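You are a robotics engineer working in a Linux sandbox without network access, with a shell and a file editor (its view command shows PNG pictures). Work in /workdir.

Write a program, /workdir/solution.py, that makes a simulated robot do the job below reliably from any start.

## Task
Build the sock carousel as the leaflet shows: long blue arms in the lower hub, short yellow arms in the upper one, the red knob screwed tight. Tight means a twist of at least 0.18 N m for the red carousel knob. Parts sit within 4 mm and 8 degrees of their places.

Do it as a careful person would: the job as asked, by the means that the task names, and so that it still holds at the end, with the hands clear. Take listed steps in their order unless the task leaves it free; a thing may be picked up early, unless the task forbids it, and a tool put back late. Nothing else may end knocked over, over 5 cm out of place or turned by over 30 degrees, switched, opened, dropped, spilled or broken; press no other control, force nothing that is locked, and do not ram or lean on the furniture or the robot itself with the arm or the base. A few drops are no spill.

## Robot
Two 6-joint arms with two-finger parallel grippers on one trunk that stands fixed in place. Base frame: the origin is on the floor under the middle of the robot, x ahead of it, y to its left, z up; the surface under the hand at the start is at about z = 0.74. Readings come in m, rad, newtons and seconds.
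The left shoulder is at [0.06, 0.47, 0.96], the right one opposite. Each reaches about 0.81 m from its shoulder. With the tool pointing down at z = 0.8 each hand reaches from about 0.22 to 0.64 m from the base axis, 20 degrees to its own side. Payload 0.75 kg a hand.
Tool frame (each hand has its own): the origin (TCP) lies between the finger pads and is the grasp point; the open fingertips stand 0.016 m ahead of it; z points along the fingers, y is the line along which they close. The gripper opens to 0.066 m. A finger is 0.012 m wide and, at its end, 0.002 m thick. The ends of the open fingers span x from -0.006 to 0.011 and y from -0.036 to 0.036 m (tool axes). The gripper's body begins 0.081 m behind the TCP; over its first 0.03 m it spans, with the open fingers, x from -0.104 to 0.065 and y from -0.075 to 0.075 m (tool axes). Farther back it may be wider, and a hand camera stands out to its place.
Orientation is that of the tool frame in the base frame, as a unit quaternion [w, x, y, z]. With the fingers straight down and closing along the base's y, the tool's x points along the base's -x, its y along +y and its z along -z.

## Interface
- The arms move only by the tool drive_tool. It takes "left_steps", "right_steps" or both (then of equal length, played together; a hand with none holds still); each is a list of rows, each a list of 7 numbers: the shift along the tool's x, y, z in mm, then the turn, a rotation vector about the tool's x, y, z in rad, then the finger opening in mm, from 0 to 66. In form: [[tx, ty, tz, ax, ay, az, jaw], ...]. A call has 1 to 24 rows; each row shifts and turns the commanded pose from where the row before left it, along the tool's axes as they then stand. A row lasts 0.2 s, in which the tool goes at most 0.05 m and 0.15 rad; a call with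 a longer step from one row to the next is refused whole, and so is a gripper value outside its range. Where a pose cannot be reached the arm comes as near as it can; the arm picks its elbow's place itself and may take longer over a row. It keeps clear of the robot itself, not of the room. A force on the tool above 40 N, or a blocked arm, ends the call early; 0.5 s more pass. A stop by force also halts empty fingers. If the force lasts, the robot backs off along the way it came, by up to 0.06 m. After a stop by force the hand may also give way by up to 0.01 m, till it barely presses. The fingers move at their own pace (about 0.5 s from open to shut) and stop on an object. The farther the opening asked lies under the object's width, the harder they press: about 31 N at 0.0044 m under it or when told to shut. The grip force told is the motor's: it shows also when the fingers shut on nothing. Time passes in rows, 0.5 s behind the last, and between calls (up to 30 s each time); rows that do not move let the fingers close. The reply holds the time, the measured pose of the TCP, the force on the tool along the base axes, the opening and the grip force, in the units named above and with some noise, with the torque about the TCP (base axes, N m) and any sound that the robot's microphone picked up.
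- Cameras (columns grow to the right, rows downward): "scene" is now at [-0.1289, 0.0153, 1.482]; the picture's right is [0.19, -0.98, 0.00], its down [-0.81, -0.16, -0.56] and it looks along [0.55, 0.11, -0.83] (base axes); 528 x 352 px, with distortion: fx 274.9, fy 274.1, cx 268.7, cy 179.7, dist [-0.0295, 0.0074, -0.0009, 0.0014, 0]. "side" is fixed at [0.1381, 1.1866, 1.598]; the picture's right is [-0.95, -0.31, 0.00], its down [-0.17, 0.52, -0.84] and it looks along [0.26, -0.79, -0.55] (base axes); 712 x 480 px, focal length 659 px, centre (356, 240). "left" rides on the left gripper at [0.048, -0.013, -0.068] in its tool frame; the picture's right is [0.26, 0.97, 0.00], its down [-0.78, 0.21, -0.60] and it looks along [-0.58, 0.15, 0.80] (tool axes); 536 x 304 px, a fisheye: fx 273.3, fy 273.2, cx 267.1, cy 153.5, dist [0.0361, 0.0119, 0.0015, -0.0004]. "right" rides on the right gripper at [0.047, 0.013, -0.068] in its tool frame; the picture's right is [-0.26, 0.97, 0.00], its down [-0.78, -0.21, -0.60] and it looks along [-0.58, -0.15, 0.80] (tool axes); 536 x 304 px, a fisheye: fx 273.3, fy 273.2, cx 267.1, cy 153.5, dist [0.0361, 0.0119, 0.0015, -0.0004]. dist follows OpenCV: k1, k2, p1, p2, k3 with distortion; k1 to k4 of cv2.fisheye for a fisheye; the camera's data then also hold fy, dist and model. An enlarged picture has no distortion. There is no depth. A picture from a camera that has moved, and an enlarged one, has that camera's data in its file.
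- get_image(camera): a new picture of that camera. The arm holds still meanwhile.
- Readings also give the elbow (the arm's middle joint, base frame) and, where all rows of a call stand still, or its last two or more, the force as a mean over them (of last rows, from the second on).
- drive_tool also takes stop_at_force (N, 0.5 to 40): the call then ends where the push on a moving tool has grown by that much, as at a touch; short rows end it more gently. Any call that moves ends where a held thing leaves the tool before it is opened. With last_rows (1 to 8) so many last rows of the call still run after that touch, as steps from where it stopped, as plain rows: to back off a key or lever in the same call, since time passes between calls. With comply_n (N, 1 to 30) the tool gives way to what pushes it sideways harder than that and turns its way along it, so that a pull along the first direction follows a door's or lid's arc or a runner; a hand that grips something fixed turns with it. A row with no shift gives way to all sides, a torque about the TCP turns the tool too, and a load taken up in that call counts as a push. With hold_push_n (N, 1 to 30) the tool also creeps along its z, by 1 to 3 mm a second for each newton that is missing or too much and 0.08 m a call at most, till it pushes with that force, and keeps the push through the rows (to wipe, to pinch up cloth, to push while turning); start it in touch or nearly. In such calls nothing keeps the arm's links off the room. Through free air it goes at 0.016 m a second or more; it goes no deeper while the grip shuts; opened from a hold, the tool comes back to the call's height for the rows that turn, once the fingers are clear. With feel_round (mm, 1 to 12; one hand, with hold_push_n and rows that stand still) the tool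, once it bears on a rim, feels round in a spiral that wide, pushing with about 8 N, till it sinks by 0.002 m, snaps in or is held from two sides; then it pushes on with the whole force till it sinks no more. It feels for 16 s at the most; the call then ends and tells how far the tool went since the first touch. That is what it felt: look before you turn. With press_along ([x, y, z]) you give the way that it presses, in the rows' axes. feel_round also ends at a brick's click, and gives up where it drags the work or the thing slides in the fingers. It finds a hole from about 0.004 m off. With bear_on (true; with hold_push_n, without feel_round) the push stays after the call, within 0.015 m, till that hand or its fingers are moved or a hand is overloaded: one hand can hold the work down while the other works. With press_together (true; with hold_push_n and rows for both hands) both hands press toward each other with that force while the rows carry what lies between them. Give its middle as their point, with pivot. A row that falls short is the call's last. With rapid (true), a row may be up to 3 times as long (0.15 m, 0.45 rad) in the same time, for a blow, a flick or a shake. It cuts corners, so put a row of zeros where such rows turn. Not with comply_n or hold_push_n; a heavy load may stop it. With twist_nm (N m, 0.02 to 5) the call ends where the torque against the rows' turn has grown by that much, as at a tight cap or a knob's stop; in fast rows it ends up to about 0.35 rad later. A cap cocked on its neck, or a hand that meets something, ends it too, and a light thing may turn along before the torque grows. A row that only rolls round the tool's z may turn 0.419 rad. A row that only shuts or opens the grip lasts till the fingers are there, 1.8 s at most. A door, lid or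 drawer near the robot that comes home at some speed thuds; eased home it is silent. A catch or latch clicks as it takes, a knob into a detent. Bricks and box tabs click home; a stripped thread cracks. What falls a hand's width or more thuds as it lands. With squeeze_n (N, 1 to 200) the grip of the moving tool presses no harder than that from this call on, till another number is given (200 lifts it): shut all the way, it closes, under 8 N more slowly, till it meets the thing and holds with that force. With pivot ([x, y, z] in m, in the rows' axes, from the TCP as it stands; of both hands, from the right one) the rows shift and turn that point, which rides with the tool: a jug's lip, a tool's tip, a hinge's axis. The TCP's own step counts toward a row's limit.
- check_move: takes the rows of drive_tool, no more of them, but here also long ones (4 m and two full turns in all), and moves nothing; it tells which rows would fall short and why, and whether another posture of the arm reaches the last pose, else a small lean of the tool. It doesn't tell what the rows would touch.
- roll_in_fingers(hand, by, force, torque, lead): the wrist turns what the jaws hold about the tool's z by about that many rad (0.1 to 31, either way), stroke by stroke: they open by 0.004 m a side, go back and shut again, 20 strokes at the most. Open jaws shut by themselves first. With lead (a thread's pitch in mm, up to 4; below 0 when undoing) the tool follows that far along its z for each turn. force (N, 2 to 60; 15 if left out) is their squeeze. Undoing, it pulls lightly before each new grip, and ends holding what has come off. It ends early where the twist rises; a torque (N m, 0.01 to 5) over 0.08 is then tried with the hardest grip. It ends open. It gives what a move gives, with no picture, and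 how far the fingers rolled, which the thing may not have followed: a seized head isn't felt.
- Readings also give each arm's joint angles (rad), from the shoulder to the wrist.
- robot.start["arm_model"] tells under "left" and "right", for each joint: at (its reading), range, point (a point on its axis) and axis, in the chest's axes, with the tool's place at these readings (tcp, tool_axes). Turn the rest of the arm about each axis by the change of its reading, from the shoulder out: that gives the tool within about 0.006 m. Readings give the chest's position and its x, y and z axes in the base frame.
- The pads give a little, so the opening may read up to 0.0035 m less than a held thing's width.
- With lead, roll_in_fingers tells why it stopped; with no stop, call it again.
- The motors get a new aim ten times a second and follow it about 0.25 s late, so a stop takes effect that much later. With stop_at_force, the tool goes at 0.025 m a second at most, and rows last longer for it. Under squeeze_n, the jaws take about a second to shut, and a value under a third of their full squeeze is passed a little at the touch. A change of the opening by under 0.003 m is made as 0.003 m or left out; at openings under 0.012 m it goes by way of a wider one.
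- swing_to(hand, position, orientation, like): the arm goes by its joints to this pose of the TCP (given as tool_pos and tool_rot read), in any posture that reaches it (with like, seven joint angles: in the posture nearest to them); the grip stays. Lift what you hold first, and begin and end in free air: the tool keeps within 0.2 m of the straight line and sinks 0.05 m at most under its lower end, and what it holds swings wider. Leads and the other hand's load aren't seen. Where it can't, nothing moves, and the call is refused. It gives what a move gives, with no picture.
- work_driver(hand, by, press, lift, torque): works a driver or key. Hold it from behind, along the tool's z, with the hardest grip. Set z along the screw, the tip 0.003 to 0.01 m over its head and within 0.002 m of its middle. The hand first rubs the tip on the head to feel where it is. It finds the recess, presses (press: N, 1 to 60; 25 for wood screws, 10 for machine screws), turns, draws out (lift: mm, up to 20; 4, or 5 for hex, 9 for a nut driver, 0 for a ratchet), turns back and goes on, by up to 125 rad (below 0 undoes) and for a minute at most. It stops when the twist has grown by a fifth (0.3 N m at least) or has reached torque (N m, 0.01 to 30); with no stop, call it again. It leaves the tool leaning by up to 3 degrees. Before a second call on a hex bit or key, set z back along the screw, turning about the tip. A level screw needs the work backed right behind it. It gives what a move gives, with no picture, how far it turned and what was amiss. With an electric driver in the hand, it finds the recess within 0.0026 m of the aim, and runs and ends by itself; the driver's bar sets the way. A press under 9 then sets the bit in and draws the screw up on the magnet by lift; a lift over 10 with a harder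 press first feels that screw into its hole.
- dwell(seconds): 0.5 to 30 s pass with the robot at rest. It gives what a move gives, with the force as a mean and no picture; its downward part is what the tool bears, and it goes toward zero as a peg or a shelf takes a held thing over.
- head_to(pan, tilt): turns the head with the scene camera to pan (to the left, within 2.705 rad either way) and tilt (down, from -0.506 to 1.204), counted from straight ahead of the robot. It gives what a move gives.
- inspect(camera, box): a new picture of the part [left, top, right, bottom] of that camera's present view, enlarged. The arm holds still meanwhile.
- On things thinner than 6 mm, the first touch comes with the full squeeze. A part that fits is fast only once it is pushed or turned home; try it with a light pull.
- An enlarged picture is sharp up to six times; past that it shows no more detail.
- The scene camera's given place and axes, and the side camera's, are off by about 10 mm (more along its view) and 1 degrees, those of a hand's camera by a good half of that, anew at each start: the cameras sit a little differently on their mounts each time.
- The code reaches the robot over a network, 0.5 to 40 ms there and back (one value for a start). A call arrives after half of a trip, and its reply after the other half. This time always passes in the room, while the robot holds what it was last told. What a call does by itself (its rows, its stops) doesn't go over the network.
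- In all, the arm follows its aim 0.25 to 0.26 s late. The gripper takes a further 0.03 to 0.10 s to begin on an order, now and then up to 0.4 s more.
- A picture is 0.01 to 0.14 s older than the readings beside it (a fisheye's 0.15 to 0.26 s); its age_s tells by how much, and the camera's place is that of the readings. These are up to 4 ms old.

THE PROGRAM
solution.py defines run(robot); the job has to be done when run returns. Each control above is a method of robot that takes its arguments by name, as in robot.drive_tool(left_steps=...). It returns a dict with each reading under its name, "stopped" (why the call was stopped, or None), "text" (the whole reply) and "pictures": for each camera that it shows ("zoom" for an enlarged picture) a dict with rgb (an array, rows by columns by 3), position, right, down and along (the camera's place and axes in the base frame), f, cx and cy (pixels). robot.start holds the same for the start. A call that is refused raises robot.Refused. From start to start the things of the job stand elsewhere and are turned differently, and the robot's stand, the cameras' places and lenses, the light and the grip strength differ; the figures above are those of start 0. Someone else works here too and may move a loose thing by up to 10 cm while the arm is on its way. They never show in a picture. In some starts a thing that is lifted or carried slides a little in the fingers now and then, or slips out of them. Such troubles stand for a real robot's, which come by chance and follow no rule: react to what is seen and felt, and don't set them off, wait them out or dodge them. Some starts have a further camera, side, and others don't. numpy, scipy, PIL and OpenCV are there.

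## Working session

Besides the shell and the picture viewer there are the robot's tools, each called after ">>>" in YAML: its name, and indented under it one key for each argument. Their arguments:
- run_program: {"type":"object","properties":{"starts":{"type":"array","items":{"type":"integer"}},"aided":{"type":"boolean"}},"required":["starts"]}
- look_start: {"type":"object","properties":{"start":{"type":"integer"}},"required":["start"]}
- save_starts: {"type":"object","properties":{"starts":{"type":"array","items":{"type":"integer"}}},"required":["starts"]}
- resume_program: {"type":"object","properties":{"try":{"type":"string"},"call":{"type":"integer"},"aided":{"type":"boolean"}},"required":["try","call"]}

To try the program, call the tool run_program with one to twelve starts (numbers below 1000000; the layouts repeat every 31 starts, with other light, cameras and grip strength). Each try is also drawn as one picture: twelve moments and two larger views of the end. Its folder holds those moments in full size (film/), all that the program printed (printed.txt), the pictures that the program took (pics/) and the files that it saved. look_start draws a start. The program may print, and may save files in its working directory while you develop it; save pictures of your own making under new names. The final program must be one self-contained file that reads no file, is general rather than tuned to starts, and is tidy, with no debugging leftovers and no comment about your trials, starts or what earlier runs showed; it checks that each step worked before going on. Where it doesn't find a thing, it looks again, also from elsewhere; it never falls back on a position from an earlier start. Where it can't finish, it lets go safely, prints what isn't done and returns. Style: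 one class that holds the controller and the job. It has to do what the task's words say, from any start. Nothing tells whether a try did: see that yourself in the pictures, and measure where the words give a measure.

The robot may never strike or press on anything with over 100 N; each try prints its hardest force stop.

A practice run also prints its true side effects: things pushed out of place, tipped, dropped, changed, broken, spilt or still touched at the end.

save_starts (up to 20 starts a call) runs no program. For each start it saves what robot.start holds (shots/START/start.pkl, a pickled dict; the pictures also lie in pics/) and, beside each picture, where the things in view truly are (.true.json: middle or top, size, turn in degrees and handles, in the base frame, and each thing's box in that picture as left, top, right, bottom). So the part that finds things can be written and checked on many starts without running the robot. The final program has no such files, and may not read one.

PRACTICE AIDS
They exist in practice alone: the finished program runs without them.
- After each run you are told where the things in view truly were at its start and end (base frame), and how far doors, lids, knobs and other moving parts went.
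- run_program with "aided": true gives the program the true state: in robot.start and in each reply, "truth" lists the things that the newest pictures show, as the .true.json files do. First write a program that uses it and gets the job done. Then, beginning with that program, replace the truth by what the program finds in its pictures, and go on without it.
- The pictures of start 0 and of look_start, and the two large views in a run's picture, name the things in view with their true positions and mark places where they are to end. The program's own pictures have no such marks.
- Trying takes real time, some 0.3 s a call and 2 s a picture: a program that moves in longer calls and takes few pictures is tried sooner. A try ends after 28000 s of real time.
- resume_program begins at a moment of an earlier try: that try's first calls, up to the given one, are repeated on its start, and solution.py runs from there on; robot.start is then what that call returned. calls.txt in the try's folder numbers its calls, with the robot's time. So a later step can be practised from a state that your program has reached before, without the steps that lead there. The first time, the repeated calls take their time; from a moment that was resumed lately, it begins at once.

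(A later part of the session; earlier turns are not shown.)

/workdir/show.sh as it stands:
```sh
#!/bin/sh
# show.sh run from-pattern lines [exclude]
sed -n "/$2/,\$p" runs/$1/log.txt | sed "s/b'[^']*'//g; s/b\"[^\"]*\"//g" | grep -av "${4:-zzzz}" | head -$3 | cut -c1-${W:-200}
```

View /workdir/v/a.png

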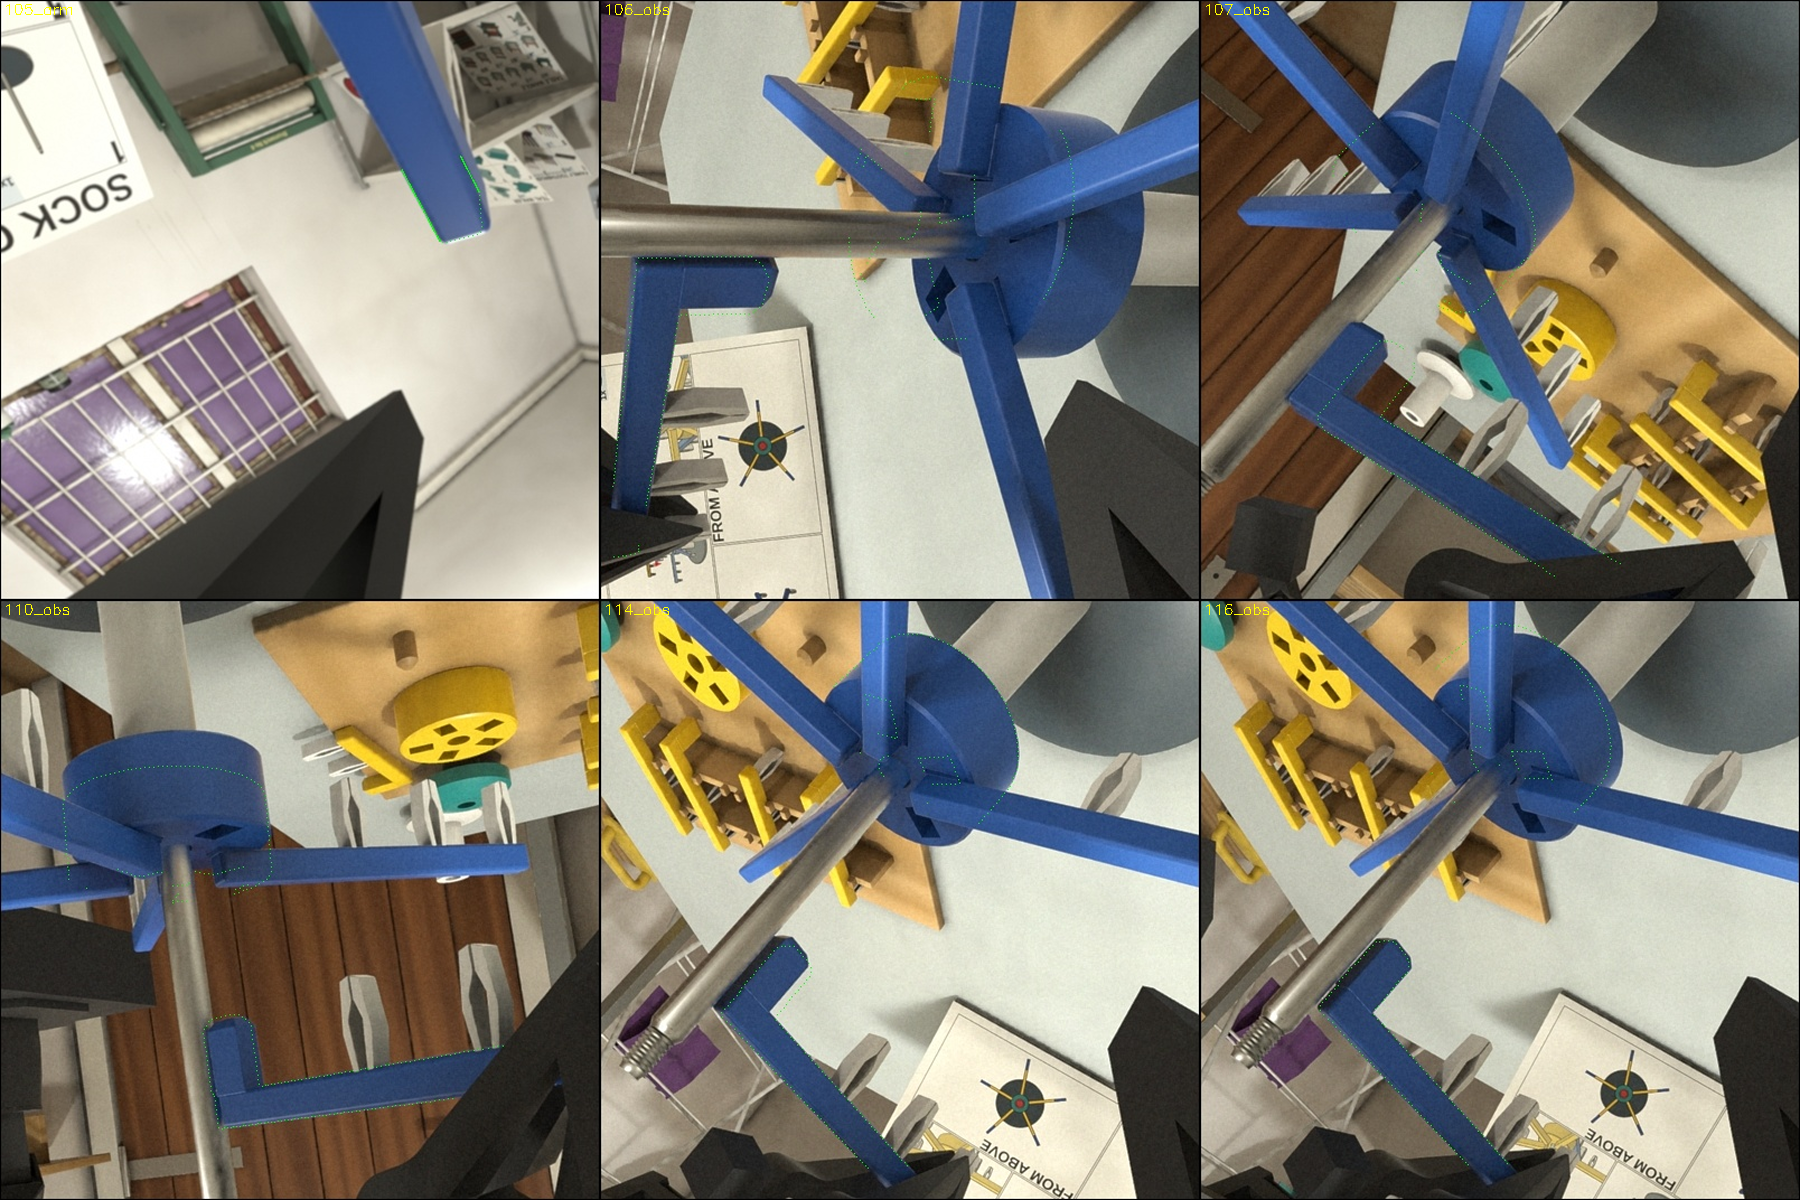

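```bash
cd /workdir; for d in runs/02[78]_start*; do awk -v d=$d '/^meeting/{m=1;q=$0;next} m&&/^ locate/{l=$0;next} m&&/jaw/{print substr(d,6), l, "|", $0; m=0} m&&/^PRINT/{print substr(d,6), l, "|", substr($0,15,50); m=0}' $d/log.txt; done | sed 's/\[ *[0-9. -]*\] \[/[/' | cut -c1-190; ls runs/028_start70 | grep -v "jpg\|pkl"
```

```text
027_start22  locate 64 arm 0.59 30 [ 2.36  0.74 -0.79  0.08  0.09  0.32] |   jaw right (0, 200) 7.0 22.2 [ 0.2 -0.2 -0.3]
027_start22  locate 76 arm 0.70 42 [-0.99  3.56 -0.58 -0.08 -0.04 -0.13] |   jaw right (0, 200) 7.0 21.7 [0.7 0.8 0.6]
027_start22  locate 115 arm 0.92 133 [ 2.36 -0.27 -3.99  0.21  0.03  0.12] |   jaw right (0, 200) 7.0 21.9 [0.4 0.4 0.1]
027_start22  locate 194 arm 0.94 158 [-2.36 -1.16 -1.55  0.03  0.01 -0.06] |   jaw left (0, 200) 7.0 22.1 [ 0.4  0.4 -0.7]
027_start24  locate 131 arm 0.84 105 [-6.19  0.23 -9.58 -0.14 -0.06  0.1 ] |   jaw right (0, 200) 6.7 33.3 [ 0.6  0.8 -0.5]
027_start49  locate 125 arm 0.91 55 [ 0.16  0.93  1.02  1.4   1.43 -1.53] |   jaw left (0, 200) 11.4 32.8 [-0.2 -0.9  0.1]
027_start65  locate 133 arm 0.63 38 [ 0.31 -0.25  0.33  0.    0.26  0.19] |   jaw left (0, 200) 8.7 31.7 [ 0.2 -0.4  0.3]
027_start65  locate 144 arm 0.45 -9 [-7.71 -0.27 -4.42 -0.01 -0.01  0.03] |  the yellow arm is no longer in its place. ['add_a
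027_start66  locate 97 arm 0.92 122 [ 0.01  0.11 -0.01 -0.   -0.01 -0.07] |   jaw right (0, 200) 6.9 28.8 [ 0.1 -0.2 -0.5]
027_start66  locate 136 arm 0.83 101 [-1.9  -0.75 -4.33  1.2  -3.11  0.04] |   jaw left (0, 200) 6.9 28.8 [ 0.7 -1.1  0.1]
027_start66  locate 147 arm 0.48 -3 [ 0.22  2.16  0.57 -0.25  0.27 -0.92] |  the yellow arm was missed. ['add_arm', 'fetch', '
027_start66  locate 157 arm 0.52 3 [-0.28 -0.36 -0.03 -0.26  0.28 -0.95] |   jaw left (0, 200) 6.9 29.3 [ 0.5 -0.4  0.2]
027_start66  locate 177 arm 0.61 34 [ 0.21 -0.8   0.39  0.05 -0.17 -0.38] |   jaw left (0, 200) 6.9 29.1 [-0.4 -0.6 -1.3]
027_start66  locate 188 arm 0.99 140 [ 0.07  0.84  0.06  1.4  -0.06 -0.83] |   jaw left (0, 200) 6.9 29.0 [ 0.1 -0.2 -0.3]
027_start67  |  the yellow arm cannot be taken over. ['add_arm', 
027_start67  locate 175 arm 0.56 14 [-0.01  0.14  0.04 -0.05  0.05 -0.17] |   jaw left (0, 200) 6.7 32.9 [ 0.2 -0.2 -0.7]
027_start67  locate 188 arm 0.72 35 [-0.21 -1.27 -0.71  0.   -0.    0.  ] |   jaw left (0, 200) 6.7 32.9 [ 0.3  0.3 -0.5]
027_start67  locate 201 arm 0.54 8 [-0.42 -1.57 -0.25  0.44 -0.26  0.9 ] |   jaw left (0, 200) 7.0 33.3 [-0.9 -0.6 -0.5]
027_start75  locate 143 arm 0.61 23 [ 1.49  8.62  2.22 -0.16  0.16 -0.53] |   jaw left (0, 200) 6.8 33.2 [-5.3 -2.9 -1.3]
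028_start62  locate 121 arm 0.86 84 [-0.73 -0.47  0.03 -0.09  0.17  0.41] |   jaw left (0, 200) 6.9 32.9 [-0.6 -0.7 -0.9]
028_start62  locate 163 arm 0.82 92 [ 3.01  1.14 -2.28  0.11 -0.3   0.  ] |   jaw left (0, 200) 6.9 33.3 [ 0.6 -0.5  0.1]
028_start63  locate 103 arm 0.58 46 [-3.31 -0.77 -0.14  0.    0.01 -0.04] |   jaw right (0, 200) 7.2 33.0 [ 1.  -1.  -0.6]
028_start63  locate 130 arm 0.63 27 [-11.25   2.11  -7.27   0.4    0.44  -0.49] |   jaw left (0, 200) 6.8 33.0 [0.8 0.1 0.4]
028_start63  locate 141 arm 0.57 17 [-2.13  0.3   0.79 -0.27  0.25 -0.82] |   jaw left (0, 200) 6.9 32.7 [ 0.1  0.1 -0.3]
028_start63  locate 166 arm 0.91 133 [ 0.59  1.18 -1.14  0.6  -0.91 -0.64] |   jaw left (0, 200) 6.9 32.9 [ 0.2 -0.2  0. ]
028_start63  locate 177 arm 0.78 74 [-0.53  1.42 -0.83  1.73  0.04 -1.02] |   jaw left (0, 200) 7.0 33.0 [ 0.3  0.2 -0.7]
028_start68  locate 90 arm 0.95 176 [ 1.76 -1.69 -2.76  0.13  0.01  0.08] |   jaw right (0, 200) 7.2 21.0 [-0.5 -0.1 -2.6]
028_start68  locate 126 arm 0.75 35 [-0.98  0.16  0.34 -0.31  0.32 -1.05] |   jaw left (0, 200) 7.2 20.7 [-0.1 -0.4  0.1]
028_start68  locate 141 arm 0.65 20 [-1.1  -0.28  0.22 -0.15  0.16 -0.54] |   jaw left (0, 200) 6.9 20.7 [ 0.3 -0.4  0. ]
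028_start68  locate 152 arm 0.59 14 [-0.76  0.33  0.19  0.05 -0.1   0.36] |   jaw left (0, 200) 7.0 21.4 [ 0.4  0.1 -0.4]
028_start68  locate 165 arm 0.49 -1 [ 0.79  0.7  -0.03 -0.07  0.07 -0.23] |   jaw left (0, 200) 7.0 21.2 [ 0.  -0.4  0. ]
028_start68  locate 178 arm 0.56 17 [-3.52  3.25 -7.9   0.39 -0.17 -0.24] |   jaw left (0, 200) 6.2 21.3 [-0.1 -1.1 -0.1]
028_start70  locate 128 arm 0.78 50 [-0.75  2.53  5.48 -1.03  0.64 -0.44] |   jaw left (0, 200) 7.0 32.8 [ 0.2 -0.3 -0.9]
028_start70  locate 140 arm 0.84 53 [ 0.88  1.57  0.24 -1.65  1.04 -0.73] |   jaw left (0, 200) 0.0 25.9 [-1.  2. -8.]
028_start70  locate 168 arm 0.61 17 [ 0.67 -0.34 -0.42  0.07 -0.05  0.15] |   jaw left (0, 200) 7.0 32.8 [-0.1 -1.3  0.1]
028_start70  locate 179 arm 0.29 -35 [11.42  1.64  6.28  0.29 -0.41 -0.43] |  the yellow arm is no longer in its place. ['add_a
028_start71  locate 134 arm 0.95 129 [-0.34 -0.09  0.85  0.   -0.03  0.  ] |   jaw left (0, 200) 6.9 33.4 [ 0.2 -0.2  0.1]
028_start71  locate 152 arm 0.43 -9 [-1.24 -1.95 -0.25  0.06 -0.06  0.22] |  the yellow arm is no longer in its place. ['add_a
028_start71  locate 162 arm 0.57 10 [ 2.12  1.55 -0.15 -0.17  0.18 -0.61] |   jaw left (0, 200) 6.9 33.4 [ 0.1 -1.   0.5]
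028_start71  locate 175 arm 0.49 -1 [-0.36 -1.83 -0.42  0.13 -0.12  0.43] |   jaw left (0, 200) 6.9 32.9 [ 0.9 -1.   0.5]
028_start71  locate 255 knob 0.53 5 [ 2.24 -2.78 -2.38  0.06 -0.1   0.17] |   jaw right (0, 200) 28.6 32.8 [ 0.  0. -0.]
028_start73  locate 51 arm 0.52 5 [-1.36  1.08  1.48  0.51  0.32  0.23] |   jaw right (0, 200) 6.9 26.7 [ 0.5  0.1 -1.2]
028_start73  locate 70 arm 0.78 73 [ 0.24  2.03 -0.67  0.08  0.08  0.25] |   jaw right (0, 200) 6.9 26.8 [ 0.1 -0.  -0.1]
028_start73  locate 94 arm 0.90 122 [-2.85  0.81 -0.99 -0.    0.14  0.1 ] |   jaw right (0, 200) 6.9 27.0 [-0.2  0.2 -0.1]
028_start73  locate 105 arm 0.97 216 [ 10.57  -5.98 -17.56   1.69   0.11   0.99] |   jaw right (0, 200) 6.2 27.3 [-1.4  1.3 -1.8]
028_start74  locate 55 arm 0.46 -20 [ 3.19  0.91 -5.34  0.31 -0.02  0.18] |  the blue arm is no longer in its place. ['add_arm
028_start74  locate 103 arm 0.54 12 [-7.68  4.6   5.66  0.    0.48 -0.39] |   jaw right (0, 200) 6.8 33.3 [0.1 0.5 0.1]
028_start74  locate 122 arm 0.86 196 [ 2.37 -0.05 -4.02  0.91 -0.    0.52] |   jaw right (0, 200) 6.8 32.8 [-0.1  0.1 -2.3]
028_start74  locate 159 arm 0.61 20 [ 1.03  0.26 -0.23 -0.06  0.06 -0.18] |   jaw left (0, 200) 6.8 32.7 [ 0.2  0.1 -0.4]
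028_start74  locate 200 arm 0.62 15 [-0.67 -0.58 -0.21  0.32 -0.29 -0.22] |   jaw left (0, 200) 6.8 33.0 [ 0.3 -0.4 -1.4]
028_start76  locate 82 arm 0.90 106 [-10.8    0.65 -16.83  -0.02  -0.27   0.01] |   jaw right (0, 200) 6.0 27.9 [ 0.2 -0.2 -1.3]
028_start76  locate 93 arm 0.77 75 [-0.79  2.45 -0.5  -0.1  -0.09 -0.28] |   jaw right (0, 200) 6.9 27.7 [-0.2  0.3 -1.1]
028_start76  locate 106 arm 0.34 -27 [-14.78   0.36  -4.8   -0.09   0.78   0.35] |  the blue arm is no longer in its place. ['add_arm
028_start76  locate 216 arm 0.39 -27 [-4.48 -0.47 -3.92  0.14 -0.21 -0.14] |  the yellow arm is no longer in its place. ['add_a
028_start76  locate 226 arm 0.51 1 [-8.12 -1.01 -5.32 -0.07  0.09  0.09] |   jaw left (0, 200) 6.9 27.3 [ 0.3  0.1 -0.5]
calls.txt
film
film.png
log.txt
pics
printed.txt
solution.py
```

```bash
cd /workdir; W=200 ./show.sh 028_start71 "STEP 1 " 60 "zzz" | grep -av "find_turn"; echo; W=200 ./show.sh 028_start71 "STEP 17" 70 "find_turn\|foot"
```

```text
STEP 1 setting the foot
site [507.  70. 739.] [433. 112. 739.] [517, 691]
 examine 24 knob 0.99 [466.7 177.5 768.5] hd 1 tilt 179
 locate 26 knob 0.88 88 [467.76 176.83 768.53] [ 1.03  0.71  0.02 -0.   -0.    0.02]
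  glide left [468. 177. 792.] miss [-0.8  0.3 -2.9] [ 0.1 -0.2 -0.1] q [-36.  52.  68.   1.  58. 143.] F [-0.9, 0.4, 2.6] w 40.0
  creep [-0.8  0.3 -7.9] cmd [-3.1  0.7 -9.6] -> [-0.5  0.8  1.2] F [4.0, -1.6, 3.6]
  creep [-0.5  0.8  0.2] cmd [3.  0.6 4.1] -> [ 1.2 -0.4  0.8] F [-7.5, 6.4, 0.8]
  creep [ 1.2 -0.4 -7.2] cmd [ 2.5 -1.3 -7.8] -> [ 0.8 -1.3 -0.8] F [-9.2, 6.2, 2.1]
  creep [ 0.8 -1.3 -1.8] cmd [-0.6 -3.1 -1.8] -> [-0.8  0.1  0.2] F [-8.4, 6.0, 2.4]
  creep [-0.8  0.1 -6.8] cmd [ -4.4   2.8 -10. ] -> [-0.1  1.3 -0.8] F [3.5, -1.8, 3.6]
  creep [-0.1  1.3 -1.8] cmd [ 1.2  3.1 -1.8] -> [ 0.6 -0.4  0.8] F [2.2, -2.2, 3.3]
  creep [ 0.6 -0.4  0.8] cmd [ 2.9 -2.   3.8] -> [ 0.8 -0.8  0.6] F [-9.8, 6.3, 1.3]
  creep [ 0.8 -0.8  0.6] cmd [-0.3 -2.5  0.6] -> [ 0.2 -0.3 -0.1] F [-9.9, 7.1, 0.9]
  jaw left (0, 200) 28.0 33.0 [ 0.8 -0.5  0.1]
  glide left [467. 178. 812.] miss [ 0.6 -1.6  2.8] [-0.2  0.2 -0.1] q [-36.  50.  69.   1.  60. 143.] F [-1.9, 2.1, -5.3] w 39.1
PRINT Setback: the knob was missed. ['set_foot', 'make_room', 'move_aside', 'pick_up', 'take']
 locate 27 foot 0.89 112 [504.86  69.24 740.67] [-1.99 -0.49  0.67  0.07 -0.02  0.  ]
 examine 28 knob 0.99 [467.  177.1 768.6] hd 1 tilt 179
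 locate 30 knob 0.96 109 [467.29 176.77 768.62] [ 0.29  0.35  0.   -0.   -0.    0.01]
  glide left [467. 177. 792.] miss [ 0.4 -0.1 -0.8] [-0.  -0.2 -0. ] q [-36.  52.  69.   0.  58. -22.] F [-1.5, 2.1, 2.9] w 40.0
  creep [ 0.5 -0.1 -5.8] cmd [ 3.6 -0.7 -3.5] -> [-0.6  0.6 -0. ] F [-8.8, 6.5, 1.3]
  creep [-0.6  0.6 -9. ] cmd [ -3.7   2.9 -12.2] -> [-0.6  0.3 -2.5] F [2.2, -2.3, 2.8]
  creep [-0.6  0.3 -3.5] cmd [-1.9 -1.5 -3.5] -> [ 0.2 -0.1 -0. ] F [2.7, -1.4, 2.9]
  creep [ 0.2 -0.1 -7. ] cmd [ 0.1 -0.2 -7. ] -> [ 0.3 -0.4  1.6] F [2.0, -1.7, 3.8]
  creep [ 0.3 -0.4  0.6] cmd [ 2.2 -1.7  3.5] -> [ 1.5 -1.1  0.7] F [-8.5, 7.4, 1.4]
  creep [ 1.5 -1.1  0.7] cmd [ 1.6 -1.   0.7] -> [ 0.2 -0.3  0.2] F [-10.6, 7.3, 2.1]
  jaw left (0, 200) 28.4 32.8 [ 0.3 -0.   0.1]
  glide left [467. 177. 812.] miss [ 0.4 -0.4  2. ] [-0.  -0.2  0. ] q [-36.  51.  68.   0.  60. -22.] F [-1.4, 1.6, -4.4] w 39.3
PRINT Setback: the knob was missed. ['recover', 'set_foot', 'make_room', 'move_aside', 'pick_up', 'take']
 locate 31 foot 0.92 120 [504.81  69.19 740.65] [-2.04 -0.54  0.65  0.06 -0.01  0.  ]
 examine 32 knob 1.00 [467.5 176.8 768.6] hd 1 tilt 179
 locate 34 knob 0.87 86 [468.65 175.96 768.61] [ 1.11  0.82 -0.02 -0.    0.   -0.02]
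  glide left [469. 176. 792.] miss [-1.   0.5 -2.8] [ 0.2 -0.5 -0.2] q [-36.  53.  67.   1.  60. 128.] F [-6.5, 5.4, 2.1] w 40.0
  creep [-1.1  0.5 -7.8] cmd [ -5.7   2.2 -11.4] -> [-0.4  0.3  0.9] F [3.7, -2.3, 2.3]
  creep [-0.4  0.3 -8.1] cmd [ 0.4  1.4 -8.1] -> [ 1.2 -0.9 -0.4] F [3.4, -2.1, 3.1]
  creep [ 1.2 -0.9 -1.4] cmd [ 3.  -3.   1.8] -> [ 1.2 -0.8  2.2] F [-8.9, 6.9, 2.1]
  creep [ 1.2 -0.8 -4.8] cmd [ 2.7 -0.  -4.8] -> [-0.9  0.7 -0.5] F [-9.0, 6.5, 1.7]
  jaw left (0, 200) 17.6 32.7 [ 0.8 -0.5  1.4]
  glide left [470. 175. 816.] miss [ 0.7 -1.6  1.6] [-0.4  0.  -0. ] q [-36.  51.  66.   1.  63. 128.] F [-1.3, 1.3, -4.6] w 17.6
 grip 35 [ 0.7 -0.1 -0.8  0.1 -0.1  0.1]
  glide left [462. 540. 783.] miss [-0.5  0.1 -0.5] [-0.1  0.1 -0.1] q [ 10.  40.  95.  -0.  45. -35.] F [2.4, -0.6, 3.5] w 17.6
  creep [ 0.  0. -5.] cmd [ 0.  -0.4 -5. ] -> [ 0.2 -0.4  0.1] F [1.6, 0.0, 2.8]
  creep [ 0.1 -0.2 -4. ] cmd [ 0.2 -0.7 -4. ] -> [ 0.6 -0.1 -0.1] F [2.4, 0.0, 2.4]
  creep [ 0.3 -0.  -3. ] cmd [ 3.8  0.6 -0.6] -> [1.4 0.1 0.4] F [-9.7, -1.1, 2.6]
  creep [ 0.7  0.  -3. ] cmd [ 1.6  0.2 -3. ] -> [-2.4 -0.4 -3.2] F [-10.3, -0.5, 6.0]
 sink False 12.2 of 25.0 extra calls -3
  glide left [463. 540. 822.] miss [1.2 0.3 0.6] [ 0.2 -0.1 -0.2] q [ 10.  36.  93.  -0.  53. -35.] F [-2.8, -0.4, -6.1] w 28.6
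PUT knob [463. 540. 769.] tilt 179
 locate 36 foot 0.89 112 [504.93  69.24 740.62] [-1.92 -0.49  0.62  0.07 -0.02  0.  ]
 locate 37 foot 0.76 228 [507.92  69.22 740.62] [ 2.99 -0.01 -0.    0.01 -0.02 -0.34]
  glide left [505.  72. 827.] miss [ 0.3 -0.1 -0.4] [ 0.2 -0.4  0.1] q [-40.  50.  91.  10. -23.  -7.] F [-6.1, 4.6, 3.8] w 29.5
  creep [ 0.2 -0.2 -5.4] cmd [ 0.5  0.1 -5.4] -> [ 0.  -0.1 -0.7] F [-5.7, 4.8, 4.2]
  creep [ 0.  -0.1 -9.7] cmd [-2.  -2.3 -9.7] -> [ 0.6  0.9 -0.6] F [-6.8, 4.6, 4.4]
  creep [ 0.6  0.9 -8.6] cmd [ 2.1  2.7 -8.7] -> [-0.  -0.8  0.3] F [-6.0, 4.6, 4.5]
  jaw left (0, 20) 9.8 20.6 [ 0.1 -1.5  0.9]
  glide left [433. 114. 810.] miss [-3.3 -0.9  3.5] [ 0.4 -0.4  0. ] q [-42.  46. 110.   4. -38.  -1.] F [12.1, -8.5, -12.1] w 9.8
  glide left [402. 147. 831.] miss [-0.8  1.7  0.3] [ 0.1  0.2 -0.1] q [-42.  38. 121.   5. -43.  -1.] F [4.2, -5.9, -5.5] w 29.7
 locate 38 foot 0.75 72 [432.69 112.11 740.35] [-2.84 -2.38  0.35  0.03 -0.   -0.  ]
CHECKPOINT 1 call 220 t 295.5 real 689 cpu 100 mem 391
STEP 2 the post

STEP 17 setting the knob on the rod
 examine 225 knob 0.98 [461.5 541.  768.2] hd 2 tilt 179
plan knob [461. 541. 768.] ('left', 'right', (7, 180, 6), (20, 50, 6), 'room 8.0 cost 5', array([  10.,   41.,   97.,   -0.,   41., -157.])) 0.7s
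 locate 227 knob 0.88 92 [462.77 540.45 768.2 ] [ 1.28  0.62  0.03  0.   -0.   -0.04]
  glide left [463. 540. 791.] miss [-0.7  0.  -0.8] [-0.2 -0.2 -0.1] q [  10.   38.   96.   -0.   44. -157.] F [-3.2, 0.0, 3.2] w 40.0
  creep [-0.7  0.  -5.8] cmd [-6.5  1.3 -8.7] -> [ 1.1 -0.2  1. ] F [2.4, -1.0, 3.1]
  creep [ 1.1 -0.2 -8. ] cmd [ 8.3 -1.  -3.8] -> [-1.  -0.1 -0.7] F [-8.7, -1.1, 1.4]
  creep [-1.  -0.1 -8.7] cmd [ -8.2   1.  -12.9] -> [1.  0.2 0.5] F [2.2, 1.0, 3.5]
  jaw left (0, 200) 28.6 33.0 [-0.3  0.  -1. ]
  glide left [461. 541. 811.] miss [-0.4  0.4  1. ] [ 0.  -0.  -0.1] q [  10.   36.   96.   -0.   47. -157.] F [-2.5, -0.6, -5.8] w 39.5
PRINT Setback: the knob was missed. ['set_knoonto_rod', 'fetch', 'pick_up', 'take']
 examine 233 knob 0.99 [461.8 540.2 768.1] hd 0 tilt 179
plan knob [462. 540. 768.] ('left', 'right', (7, 180, 6), (20, 50, 6), 'room 8.0 cost 6', array([10., 41., 96.,  0., 42.,  9.])) 0.7s
 locate 235 knob 0.90 95 [462.26 540.6  768.07] [ 0.51 -0.38  0.01  0.   -0.    0.02]
  glide left [462. 541. 791.] miss [1.9 0.7 0.8] [-0.1 -0.  -0.1] q [10. 38. 96.  0. 45.  9.] F [2.6, 1.8, 3.0] w 40.0
  creep [ 1.9  0.7 -4.2] cmd [ 6.9  2.8 -0.1] -> [-1.  -1.2 -0.6] F [-9.6, -2.3, 1.0]
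  creep [-1.  -1.2 -1.6] cmd [-4.9 -4.4 -3.9] -> [-0.8  0.1  0.2] F [2.9, 2.1, 2.6]
  creep [-0.8  0.1 -7.8] cmd [ -2.3   2.4 -10. ] -> [0.8 0.8 0.8] F [3.1, 0.9, 2.8]
  creep [ 0.8  0.8 -7.2] cmd [ 7.1  1.9 -3.3] -> [-2.1  0.1 -0.3] F [-9.5, -1.8, 2.5]
  creep [-2.1  0.1 -1.3] cmd [-5.6 -0.5  0.2] -> [ 1.3 -0.1  0.9] F [4.9, 0.5, 0.5]
  creep [ 1.3 -0.1  0.9] cmd [ 5.5 -1.9  1.7] -> [0.9 0.3 0.2] F [-8.2, -1.4, -0.2]
  jaw left (0, 200) 28.4 32.8 [ 0.2 -0.1  0.8]
  glide left [462. 540. 811.] miss [2.1 1.2 1.9] [-0.1 -0.7 -0.1] q [10. 36. 95.  0. 49.  9.] F [-1.1, 0.1, -5.5] w 39.3
PRINT Setback: the knob was missed. ['set_knoonto_rod', 'fetch', 'pick_up', 'take']
 examine 241 knob 0.99 [462.2 539.7 768.3] hd -2 tilt 179
plan knob [462. 540. 768.] ('left', 'right', (7, 180, 6), (20, 50, 6), 'room 8.0 cost 6', array([10., 42., 95.,  0., 44., 71.])) 0.7s
 locate 243 knob 0.87 86 [463.12 540.39 768.34] [ 0.85 -0.74 -0.01  0.    0.    0.  ]
  glide left [463. 540. 791.] miss [0.2 1.  0.5] [ 0.  -0.1 -0.5] q [10. 39. 94.  1. 47. 71.] F [2.6, 0.2, 3.0] w 40.0
  creep [ 0.2  1.  -4.5] cmd [ 5.6  1.9 -0.4] -> [-0.5 -0.8 -0.6] F [-9.0, -3.0, 1.6]
  creep [-0.5 -0.8 -9.6] cmd [ 2.4 -2.8 -9.7] -> [ 0.   0.5 -0.4] F [-8.4, -1.4, 2.3]
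  creep [ 0.   0.5 -8.4] cmd [ -8.1   1.8 -12.2] -> [ 0.5 -0.2  0.8] F [3.2, -0.1, 3.2]
  jaw left (0, 200) 28.6 33.1 [-0.1 -0.1 -0.3]
  glide left [462. 540. 811.] miss [ 0.5 -0.6 -1.4] [-0.3 -0.1  0. ] q [10. 37. 94.  0. 51. 71.] F [-1.5, -0.2, -5.6] w 39.5
PRINT Setback: the knob was missed. ['set_knoonto_rod', 'fetch', 'pick_up', 'take']
 examine 249 knob 0.99 [462.  540.  768.3] hd -1 tilt 179
plan knob [462. 540. 768.] ('left', 'right', (7, 180, 6), (20, 50, 6), 'room 8.0 cost 6', array([ 10.,  41.,  96.,  -0.,  42., 101.])) 0.6s
 locate 251 knob 0.84 78 [462.78 540.   768.33] [ 0.82 -0.    0.01  0.   -0.   -0.  ]
  glide left [463. 540. 791.] miss [0.7 0.3 0.6] [ 0.2 -0.1  0.2] q [ 10.  38.  96.  -0.  45. 101.] F [3.2, 0.5, 3.2] w 40.0
  creep [ 0.7  0.3 -4.4] cmd [ 5.6  1.9 -0.7] -> [0.1 0.1 0.4] F [-7.8, -2.3, 1.7]
  creep [ 0.1  0.1 -8.6] cmd [ 2.1  0.4 -8.6] -> [-1.8 -0.3 -1. ] F [-7.8, -1.1, 2.3]
  creep [-1.8 -0.3 -2. ] cmd [-5.8 -1.   0.8] -> [ 0.1 -0.1  0.6] F [5.3, 1.9, 0.0]
  creep [ 0.1 -0.1 -6.4] cmd [ -2.8  -3.  -13.5] -> [1.2 0.7 0.5] F [2.7, 0.9, 3.1]
  jaw left (0, 200) 17.5 33.1 [ 0.6 -0.1  1.8]
  glide left [462. 539. 816.] miss [-0.9  0.8  1.4] [-0.3  0.1 -0.1] q [ 10.  36.  95.  -0.  49. 101.] F [-1.8, -0.2, -6.2] w 17.5
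 grip 252 [ 0.6 -0.5 -0.  -0.2 -0.   0. ]
meeting [-39.  33.  59. -29.  67.  27.] [ 422.   60. 1040.] 7.8s
 grip 253 [ 0.1 -0.8  1.1  0.2 -0.1 -0. ]
 refused swing_to it found no way there; nothing moved
 refused right [ 59.  20.  98.   5. -12.  61.] -> [ 61.  37. 109.  16. -76. 141.] [ 363.  -28. 1017.] room 60 other [-39.  33.  59. -29.  67.  27.]
 locate 255 knob 0.53 5 [ 422.79   60.55 1034.49] [ 2.24 -2.78 -2.38  0.06 -0.1   0.17]
  glide right [ 402.   29. 1009.] miss [0.1 1.2 0.4] [-0.  -0.1 -0.1] q [ 60.  46.  92.  16. -68. 139.] F [-4.3, -7.3, 3.1] w 48.4
  creep [3.5 4.6 2. ] cmd [3.5 4.6 2. ] -> [-0.3 -1.1 -0.5] F [-4.7, -7.7, 2.3]
  creep [5.7 4.9 2.3] cmd [5.4 5.2 2.4] -> [ 0.5 -0.6  1.7] F [-5.5, -8.0, 2.7]
  creep [1.2 0.  2. ] cmd [-0.7 -3.8 20.7] -> [-1.3 -0.6 -0.9] F [5.0, 7.2, -4.9]
  creep [3.4 4.1 1.3] cmd [  5.    7.6 -15.6] -> [1.1 0.7 0.7] F [-4.3, -6.3, 3.8]
  jaw right (0, 200) 28.6 32.8 [ 0.  0. -0.]
  glide left [ 422.   87. 1076.] miss [ 1.6  0.6 -1.9] [-0.  -0.  -0.3] q [-37.  30.  57. -29.  73.  27.] F [-1.0, 0.7, -5.6] w 33.5
 grip 256 [ 2.   0.1  2.6 -0.1  3.7  0. ]
enter right knob cost=2.0 q=[56. 48. 47.  6. 32. -7.] fall=0 low=[56. 49. 52.  7. 25. -8.]
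 refused swing_to it found no way there; nothing moved
 refused right [ 60.  29.  90.  19. -49. 132.] -> [56. 48. 47.  6. 32. -7.] [ 431.  108. 1025.] room 60 other [ 14. -16. 111.   0.  75.  -1.]
 refused swing_to it found no way there; nothing moved
 refused right [58. 38. 68. 13. -8. 62.] -> [56. 48. 47.  6. 32. -7.] [ 431.  108. 1025.] room 60 other [ 14. -16. 111.   0.  75.  -1.]
 observe [257] True 1.00 0.91 [0.95] part [ 0.3 -0.   0.4  0.1 -2.4 -0. ] work [ 1.8 -0.3 -3.2] [ 0. -0. -0.] cam [ 2.5  3.  -0.6] sep 0 tip [ 1.1  1.1 28.4]
  glide right [ 433.  108. 1017.] miss [ 0.9 -0.2  0.5] [-0.1  0.   0. ] q [56. 49. 45.  5. 35. -6.] F [-7.8, -12.7, -4.1] w 28.6
  creep [ 0.8 -0.2 -8.5] cmd [  0.6  -1.4 -14.3] -> [-0.7  0.6  1.4] F [2.1, 3.9, 4.1]
 observe [258, 259] True 0.86 0.94 [0.91 0.92] part [-0.4  0.   0.   0.  -0.2 -0. ] work [-2.3 -0.6 -0.2] [0. 0. 0.] cam [-0.   2.8 -1.2] [ 2.7  3.9 -1. ] sep 56 tip [ 0.4 -3.6  6.5]
  creep [-3.3  1.5 -0.5] cmd [-4.9  4.2  4.4] -> [-0.3 -0.8 -3.5] F [-8.3, -13.3, -3.5]
  creep [-0.3 -0.8 -5.5] cmd [ 1.3 -3.6 -5.5] -> [ 0.2 -0.1  0.8] F [2.9, 5.3, 3.3]
  creep [ 0.1 -0.  -6.2] cmd [  0.1   0.  -10.1] -> [-0.2 -0.6 -2.5] F [2.9, 4.4, 4.4]
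```

```bash
cd /workdir; W=210 ./show.sh 028_start70 "STEP 12" 46 "creep\|find_turn"; echo ======; W=210 ./show.sh 028_start63 "STEP 6" 24 "creep\|find_turn"; echo ======; W=210 ./show.sh 028_start76 "STEP 0" 45 "creep"
```

```text
STEP 12 arm 2 of the yellow hub
 examine 136 yellow arm 0.73 [ 552.5 -190.4  770.9] hd 1 tilt 1
plan yellow arm [ 552. -190.  771.] ('right', 'left', (46, 4.7, -30, 0), (72, 4.7, 60, 0), 'room 5.3 cost 47', array([ 32.,  59.,  63., -26.,  35.,  50.])) 10.3s
 locate 138 arm 0.96 158 [ 551.54 -190.37  770.91] [-0.94  0.05 -0.01  0.   -0.   -0.14]
  glide right [ 594. -190.  808.] miss [-0.2  0.5 -0.5] [-0.  -0.2  0.1] q [ 32.  57.  63. -24.  38.  48.] F [3.2, 1.1, 2.5] w 27.8
  jaw right (0, 200) 7.0 32.9 [-0.1 -0.1 -0.5]
  glide right [ 594. -191.  830.] miss [ 1.  -0.4  2.8] [-0.  -0.4 -0.1] q [ 32.  54.  63. -23.  40.  46.] F [-0.5, 0.3, -4.3] w 7.0
meeting [ 46.  44. 110.  -9. -69. -26.] [412. -60. 930.] 0.4s
 refused swing_to it found no way there; nothing moved
 refused right [ 32.  54.  63. -23.  40.  46.] -> [ 46.  33. 111. -10. -60. -24.] [412. -60. 990.] room 60 other [ -7.  17. 117. -84.  61. -52.]
 refused swing_to it found no way there; nothing moved
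 refused right [ 32.  54.  63. -23.  40.  46.] -> [ 39.  44.  87. -17. -10.  11.] [526. -76. 883.] room 60 other [ -7.  17. 117. -84.  61. -52.]
 locate 140 arm 0.84 53 [419.11 -77.27 894.56] [ 0.88  1.57  0.24 -1.65  1.04 -0.73]
  glide left [405. -32. 985.] miss [ 0.8  0.6 -5.1] [-0.2 -0.3  0.1] q [ -61.   46.   45.   18.   63. -117.] F [7.5, -13.4, 3.8] w 27.8
  jaw left (0, 200) 0.0 25.9 [-1.  2. -8.]
  glide left [ 405.  -35. 1005.] miss [ 0.8  0.  -0.2] [-0.2 -0.3  0. ] q [ -61.   47.   41.   18.   67. -118.] F [-8.1, 13.8, -3.4] w 28.1
PRINT Setback: the yellow arm was missed. ['add_arm', 'fetch', 'hand_over', 'take']
 refused swing_to it found no way there; nothing moved
 refused right [ 46.  45. 110.  -9. -69. -26.] -> [ 30.  20. 104.  -4.  24.  64.] [ 463. -247.  914.] room 60 other [ -61.   47.   40.   18.   67. -118.]
 refused swing_to it found no way there; nothing moved
 refused right [ 38.  33. 107.  -7. -23.  19.] -> [ 30.  20. 104.  -4.  24.  64.] [ 463. -247.  914.] room 60 other [ -61.   47.   40.   18.   67. -118.]
 refused swing_to it found no way there; nothing moved
 refused right [ 30.  20. 104.  -3.  24.  63.] -> [ 13.  51.  72. -10.  87. 166.] [ 451. -416.  820.] room 50 other [ -61.   47.   40.   18.   67. -118.]
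  glide right [ 451. -416.  782.] miss [-0.1 -0.4 -0.6] [-0.  -0.2  0.1] q [ 13.  55.  73. -10.  82. 167.] F [0.2, 0.0, 2.8] w 6.7
 sink False 2.4 of 25.0 extra calls -6
  glide right [ 452. -416.  828.] miss [0.1 0.2 2.1] [-0.1  0.3 -0.3] q [ 13.  51.  71. -10.  88. 166.] F [-0.4, -1.2, -4.4] w 17.7
PUT yellow arm [ 489. -399.  775.] tilt 0
 locate 141 foot 0.67 53 [426.7  105.03 740.38] [-0.09 -7.61  0.38  0.07  0.06  0.  ]
 examine 146 yellow arm 0.97 [ 496.2 -393.7  757.7] hd -149 tilt 3
plan yellow arm [ 496. -394.  758.] ('right', 'right', (30, 4.7, 45, 0), (30, 4.7, 45, 0), 'room 8.0 cost 23', array([  -2.,   38.,  123.,  -50.,  -27., -161.])) 0.4s
 locate 148 arm 0.91 101 [ 495.63 -393.61  757.68] [ 0.48 -0.4  -0.01 -0.01 -0.   -0.15]
  glide right [ 462. -413.  793.] miss [ 1.1 -0.  -0.7] [-0.1  0.2  0.1] q [  -2.   33.  124.  -57.  -24. -153.] F [-4.2, 0.0, 4.0] w 27.8
  jaw right (0, 200) 7.0 33.3 [0.7 0.2 0.5]
  glide right [ 463. -413.  816.] miss [0.9 0.3 0.8] [-0.1  0.3 -0.2] q [  -2.   29.  123.  -67.  -23. -142.] F [4.1, -0.1, -5.9] w 7.0
enter right yellow arm cost=10.0 heading=-115.0 q=[ 54.  39.  63.  14.  34. 161.] low=[ 54.  41.  68.  17.  27. 157.] slot=3 turn=0.0
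 refused swing_to it found no way there; nothing moved
 refused right [  -2.   29.  123.  -67.  -23. -142.] -> [ 26.  34.  93. -27.   6.   9.] [ 565. -232.  900.] room 60 other [-53.  15.  68.  15.  87.  36.]
 refused swing_to it found no way there; nothing moved
 refused right [  -2.   29.  123.  -67.  -23. -142.] -> [ 12.  31. 108. -47.  -8. -66.] [ 541. -346.  856.] room 60 other [-53.  15.  68.  15.  87.  36.]
 refused swing_to it found no way there; nothing moved
 refused right [ 12.  31. 108. -48.  -8. -65.] -> [ 26.  34.  93. -27.   6.   9.] [ 565. -232.  900.] room 60 other [-53.  15.  68.  15.  87.  36.]
 refused swing_to it found no way there; nothing moved
 refused right [ 19.  32. 101. -34.  -1. -32.] -> [ 26.  34.  93. -27.   6.   9.] [ 565. -232.  900.] room 60 other [-53.  15.  68.  15.  87.  36.]
 refused swing_to it found no way there; nothing moved
 refused right [ 26.  34.  93. -26.   6.   9.] -> [ 54.  39.  63.  14.  34. 161.] [403.  53. 996.] room 49 other [-53.  15.  68.  15.  87.  36.]
 observe [149] True 0.87 0.74 [0.78] part [-1.   0.   0.9 -0.   1.4 -0. ] work [ 7.9 10.5 -0.6] [ -1.9   2.1 -19.9] cam [ 5.3  1.1 -1.9] sep 0 tip [10.7 14.3 -2.9]
======
STEP 6 arm 3 of the blue hub
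 examine 67 blue arm 0.91 [561.4 330.6 773.7] hd -1 tilt 4
plan blue arm [561. 331. 774.] ('left', 'left', (100, 4.7, -30, 0), (100, 4.7, -30, 0), 'room 8.0 cost 48', array([-14.,  59.,  63.,   6.,  28., -19.])) 0.4s
 locate 69 arm 0.14 -319 [557.14 330.2  773.67] [-4.25 -0.4  -0.04 -0.   -0.02  0.33]
PRINT Setback: the blue arm is no longer in its place. ['add_arm', 'fetch', 'pick_up', 'take', 'glance']
 locate 70 foot 0.73 83 [439.71 114.05 740.56] [-0.62 -2.75  0.56  0.1  -0.01 -0.  ]
 examine 73 blue arm 0.92 [561.7 330.6 774.3] hd -1 tilt 5
plan blue arm [562. 331. 774.] ('left', 'left', (100, 4.7, -30, 0), (100, 4.7, -30, 0), 'room 8.0 cost 52', array([-14.,  59.,  63.,   5.,  28., -18.])) 0.5s
 locate 75 arm 0.23 -246 [557.77 330.25 774.32] [-3.92 -0.39 -0.06 -0.   -0.    0.04]
PRINT Setback: the blue arm is no longer in its place. ['add_arm', 'fetch', 'pick_up', 'take', 'glance']
 locate 76 foot 0.72 81 [439.61 114.03 740.63] [-0.72 -2.77  0.63  0.1  -0.01  0.  ]
 examine 79 blue arm 0.91 [561.6 330.4 773.6] hd -1 tilt 4
plan blue arm [562. 330. 774.] ('left', 'left', (100, 4.7, -30, 0), (100, 4.7, -30, 0), 'room 8.0 cost 50', array([-14.,  59.,  63.,   6.,  28., -19.])) 0.4s
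 locate 81 arm 0.98 676 [558.22 331.84 773.61] [-3.35  1.35  0.09  0.    0.03 -0.16]
  glide left [657. 331. 805.] miss [-0.4 -0.  -1.2] [ 0.1  0.2 -0.1] q [-14.  56.  64.   6.  30. -19.] F [3.2, 0.5, 2.1] w 27.8
  jaw left (0, 200) 6.9 32.4 [0.7 0.1 0. ]
  glide left [658. 332. 829.] miss [0.1 0.6 0. ] [-0.1 -0.  -0.3] q [-14.  54.  63.   5.  34. -17.] F [-2.1, 0.7, -5.1] w 6.9
enter left blue arm cost=14.0 heading=-45.0 q=[-43.  53.  48.  -1.  50.   2.] low=[-43.  56.  52.  -1.  43.   2.] slot=0 turn=0.0
 observe [82] True 0.97 0.93 [0.95] part [-0.2 -0.  -0.9  0.  -0.5  0. ] work [-2.2  0.5 -1.3] [-0.6 -0.5 -0.1] cam [-4.8 -0.9  1.7] sep 0 tip [ 6.   0.3 24.6]
  glide left [519.  37. 918.] miss [-0.3  0.8  0.3] [-0.1 -0.1 -0.2] q [-43.  49.  56.  -2.  42.   3.] F [11.6, -12.0, -0.9] w 6.9
 observe [83, 84] True 0.91 0.94 [0.96 0.9 ] part [ 0.2 -0.  -0.3 -0.  -0.   0. ] work [-0.4 -0.6 -0. ] [ 0.5 -0.   0.2] cam [-5.  -2.2  1.5] [-6.7 -1.6 -0.8] sep 48 tip [-0.3  0.1 11.1]
 sink True 8.0 of 10.0 extra calls 0
 observe [85] True 0.98 0.85 [0.92] part [ 0.9  0.   0.7 -0.  -0.1 -0. ] work [-0. -0. -0.] [0.8 3.1 0.2] cam [-6.5 -2.6 -0.1] sep 0 tip [ 0.1  0.5 -4.7]
 sink True 11.2 of 17.6 extra calls 0
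======
STEP 0 finding the parts
rough [380.   -29.63 740.  ] knob m1.00; blue arm e19 dy-1 dt3 m0.87; cover e14 dy0 dt1 m0.88; yellow arm e16 dy1 dt3 m0.87
 locate 2 hub 0.95 228 [566.89 400.65 742.04] [-35.29 -10.29  -7.58   1.88   4.97   2.37]
 locate 3 hub 1.00 342 [556.31 390.76 733.34] [-12.68  -6.5   -8.97  -3.16   0.85  -1.75]
 locate 4 hub 0.92 284 [576.84 396.27 741.05] [ 1.91  4.13  0.38  0.06 -0.31 -0.02]
 locate 5 hub 0.89 239 [574.09 392.83 752.03] [-1.19  0.   -0.34 -0.21  0.25 -0.34]
 locate 6 hub 0.92 293 [576.7  393.21 753.53] [0.16 0.66 0.24 0.02 0.   0.01]
 locate 7 hub 1.00 360 [576.48 393.91 753.3 ] [ 0.43  1.09  0.59  0.09 -0.13  0.19]
 locate 8 foot 0.95 284 [587.36 -22.14 747.19] [-16.76 -14.78   6.39   0.07  -0.5   -0.04]
 locate 9 foot 0.92 109 [587.26 -22.09 745.75] [-0.11  0.05 -1.44  0.01  0.02  0.01]
 locate 10 hub 1.00 275 [ 494.74 -348.17  750.82] [-28.54  18.02   0.76   1.28   4.08   4.94]
 locate 11 hub 0.06 -305 [ 512.74 -328.11  752.64] [26.74 -2.56  3.04  2.34 -0.78  2.68]
 locate 12 hub 0.00 -344 [ 494.73 -348.19  750.82] [-0.  0.  0.  0.  0. -0.]
PRINT Setback: the yellow hub is no longer in its place. ['prepare', 'calibrate_all', 'calibrate_on']
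rough [378.   -29.74 740.  ] foot e27 dy0 dt0 m0.66; blue hub e16 dy0 dt2 m0.96; knob m1.00; post e22 dy0 dt1 m0.93; blue arm e15 dy-1 dt2 m0.93; blue arm e17 dy-1 dt-0 m1.00; blue arm e21 dy-1 dt3 m0.96; blue 
 locate 14 hub 0.94 230 [576.36 393.04 748.98] [-27.76 -19.87  -1.1   -0.58   1.8   -0.18]
 locate 15 hub 1.00 347 [556.29 390.91 733.29] [-13.59  -7.35  -8.72  -3.36   1.03  -1.82]
 locate 16 hub 0.92 282 [577.16 395.89 740.82] [ 1.84  3.23  0.44  0.03 -0.21 -0.13]
 locate 17 hub 0.90 242 [576.47 392.76 751.84] [-0.17 -0.26  0.19 -0.1   0.2  -0.27]
 locate 18 hub 0.92 293 [576.13 393.01 752.35] [ 0.15 -0.02  0.38 -0.09 -0.   -0.03]
 locate 19 hub 1.00 362 [576.42 394.44 753.4 ] [ 0.51  1.31  0.78  0.2  -0.16  0.19]
 locate 20 foot 0.95 284 [587.65 -21.56 747.32] [-17.59 -14.14   7.14   0.05  -0.45   0.05]
 locate 21 foot 0.92 110 [587.32 -21.55 745.99] [-0.34  0.   -1.33  0.03  0.12  0.  ]
 locate 22 hub 0.24 -54 [ 559.03 -306.88  769.26] [  9.58 -21.54  -2.17   0.7    4.11   1.29]
 locate 23 hub 0.15 -64 [ 545.54 -298.95  780.7 ] [ -1.53 -20.4  -18.01  -6.46  -1.22   0.12]
PRINT Setback: the yellow hub is no longer in its place. ['prepare', 'calibrate_all', 'calibrate_on']
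rough [378.   -29.04 740.  ] foot e30 dy0 dt0 m0.64; blue hub e19 dy0 dt3 m0.96; knob m1.00; post e25 dy0 dt1 m0.96; blue arm e16 dy-1 dt2 m0.98; blue arm e17 dy-1 dt-0 m1.00; blue arm e25 dy-1 dt3 m1.00; blue 
 locate 25 hub 0.94 234 [576.36 393.09 749.67] [-29.59 -21.01   1.36  -0.31   2.14   0.47]
 locate 26 hub 1.00 345 [556.38 390.92 733.34] [-13.53  -6.99  -9.02  -3.4    0.98  -1.85]
 locate 27 hub 0.92 286 [577.81 395.95 741.05] [ 2.12  3.17  0.47 -0.01 -0.24 -0.08]
 locate 28 hub 0.89 239 [575.03 393.07 751.27] [-0.96  0.21 -0.41 -0.14  0.32 -0.34]
 locate 29 hub 0.92 295 [576.64 392.66 752.83] [-0.33 -0.02  0.31 -0.07  0.05  0.01]
 locate 30 hub 1.00 360 [577.14 393.36 754.17] [ 0.16  0.73  0.54  0.02 -0.08  0.11]
 locate 31 foot 0.94 274 [587.83 -22.58 748.41] [-16.68 -15.39   7.84  -0.01  -0.57  -0.03]
 locate 32 foot 0.91 107 [587.77 -22.52 746.97] [-0.07  0.06 -1.45  0.05  0.07  0.  ]
 locate 33 hub 0.98 138 [ 562.88 -308.87  774.93] [ 31.27 -10.2   -3.22   1.78   5.9    0.78]
 locate 34 hub 0.79 105 [ 565.94 -303.02  772.95] [-2.88  6.06  1.62 -0.53 -1.04  0.14]
 locate 35 hub 0.86 129 [ 561.56 -299.11  768.55] [ 7.38  4.83  5.68 -1.68  0.43 -0.48]
 locate 36 hub 0.87 128 [ 569.51 -289.75  772.72] [1.23 1.02 0.56 0.45 0.02 0.74]
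 locate 37 hub 0.92 151 [ 570.86 -289.48  772.26] [ 0.42 -0.02  0.37 -0.44  0.68 -0.85]
 locate 38 hub 0.99 182 [ 569.96 -289.84  769.56] [ 0.22  0.53 -0.12  0.13 -0.36  0.04]
 locate 39 foot 0.75 172 [575.01 -10.47 738.61] [-11.89  10.97  -2.86   0.38  -0.58  -0.  ]
 locate 40 foot 0.93 141 [580.22  -7.88 735.78] [ 5.2   2.53 -2.91 -0.94  0.37  0.02]
eye [26.38  0.52 23.05 -0.93 -0.66  0.09] [364.   -29.04 740.  ]
cal [(array([-0.13,  0.17, -0.36, -1.27, -2.91,  3.19]), array([-0.63, -4.07, -9.17])), (array([-1.39,  0.3 , -0.34,  2.84, -2.27,  2.47]), array([ 1.51, -2.21,  3.08]))] [1.89 1.04 2.36 1.29 1.23 1.86 1.9  2.0
```

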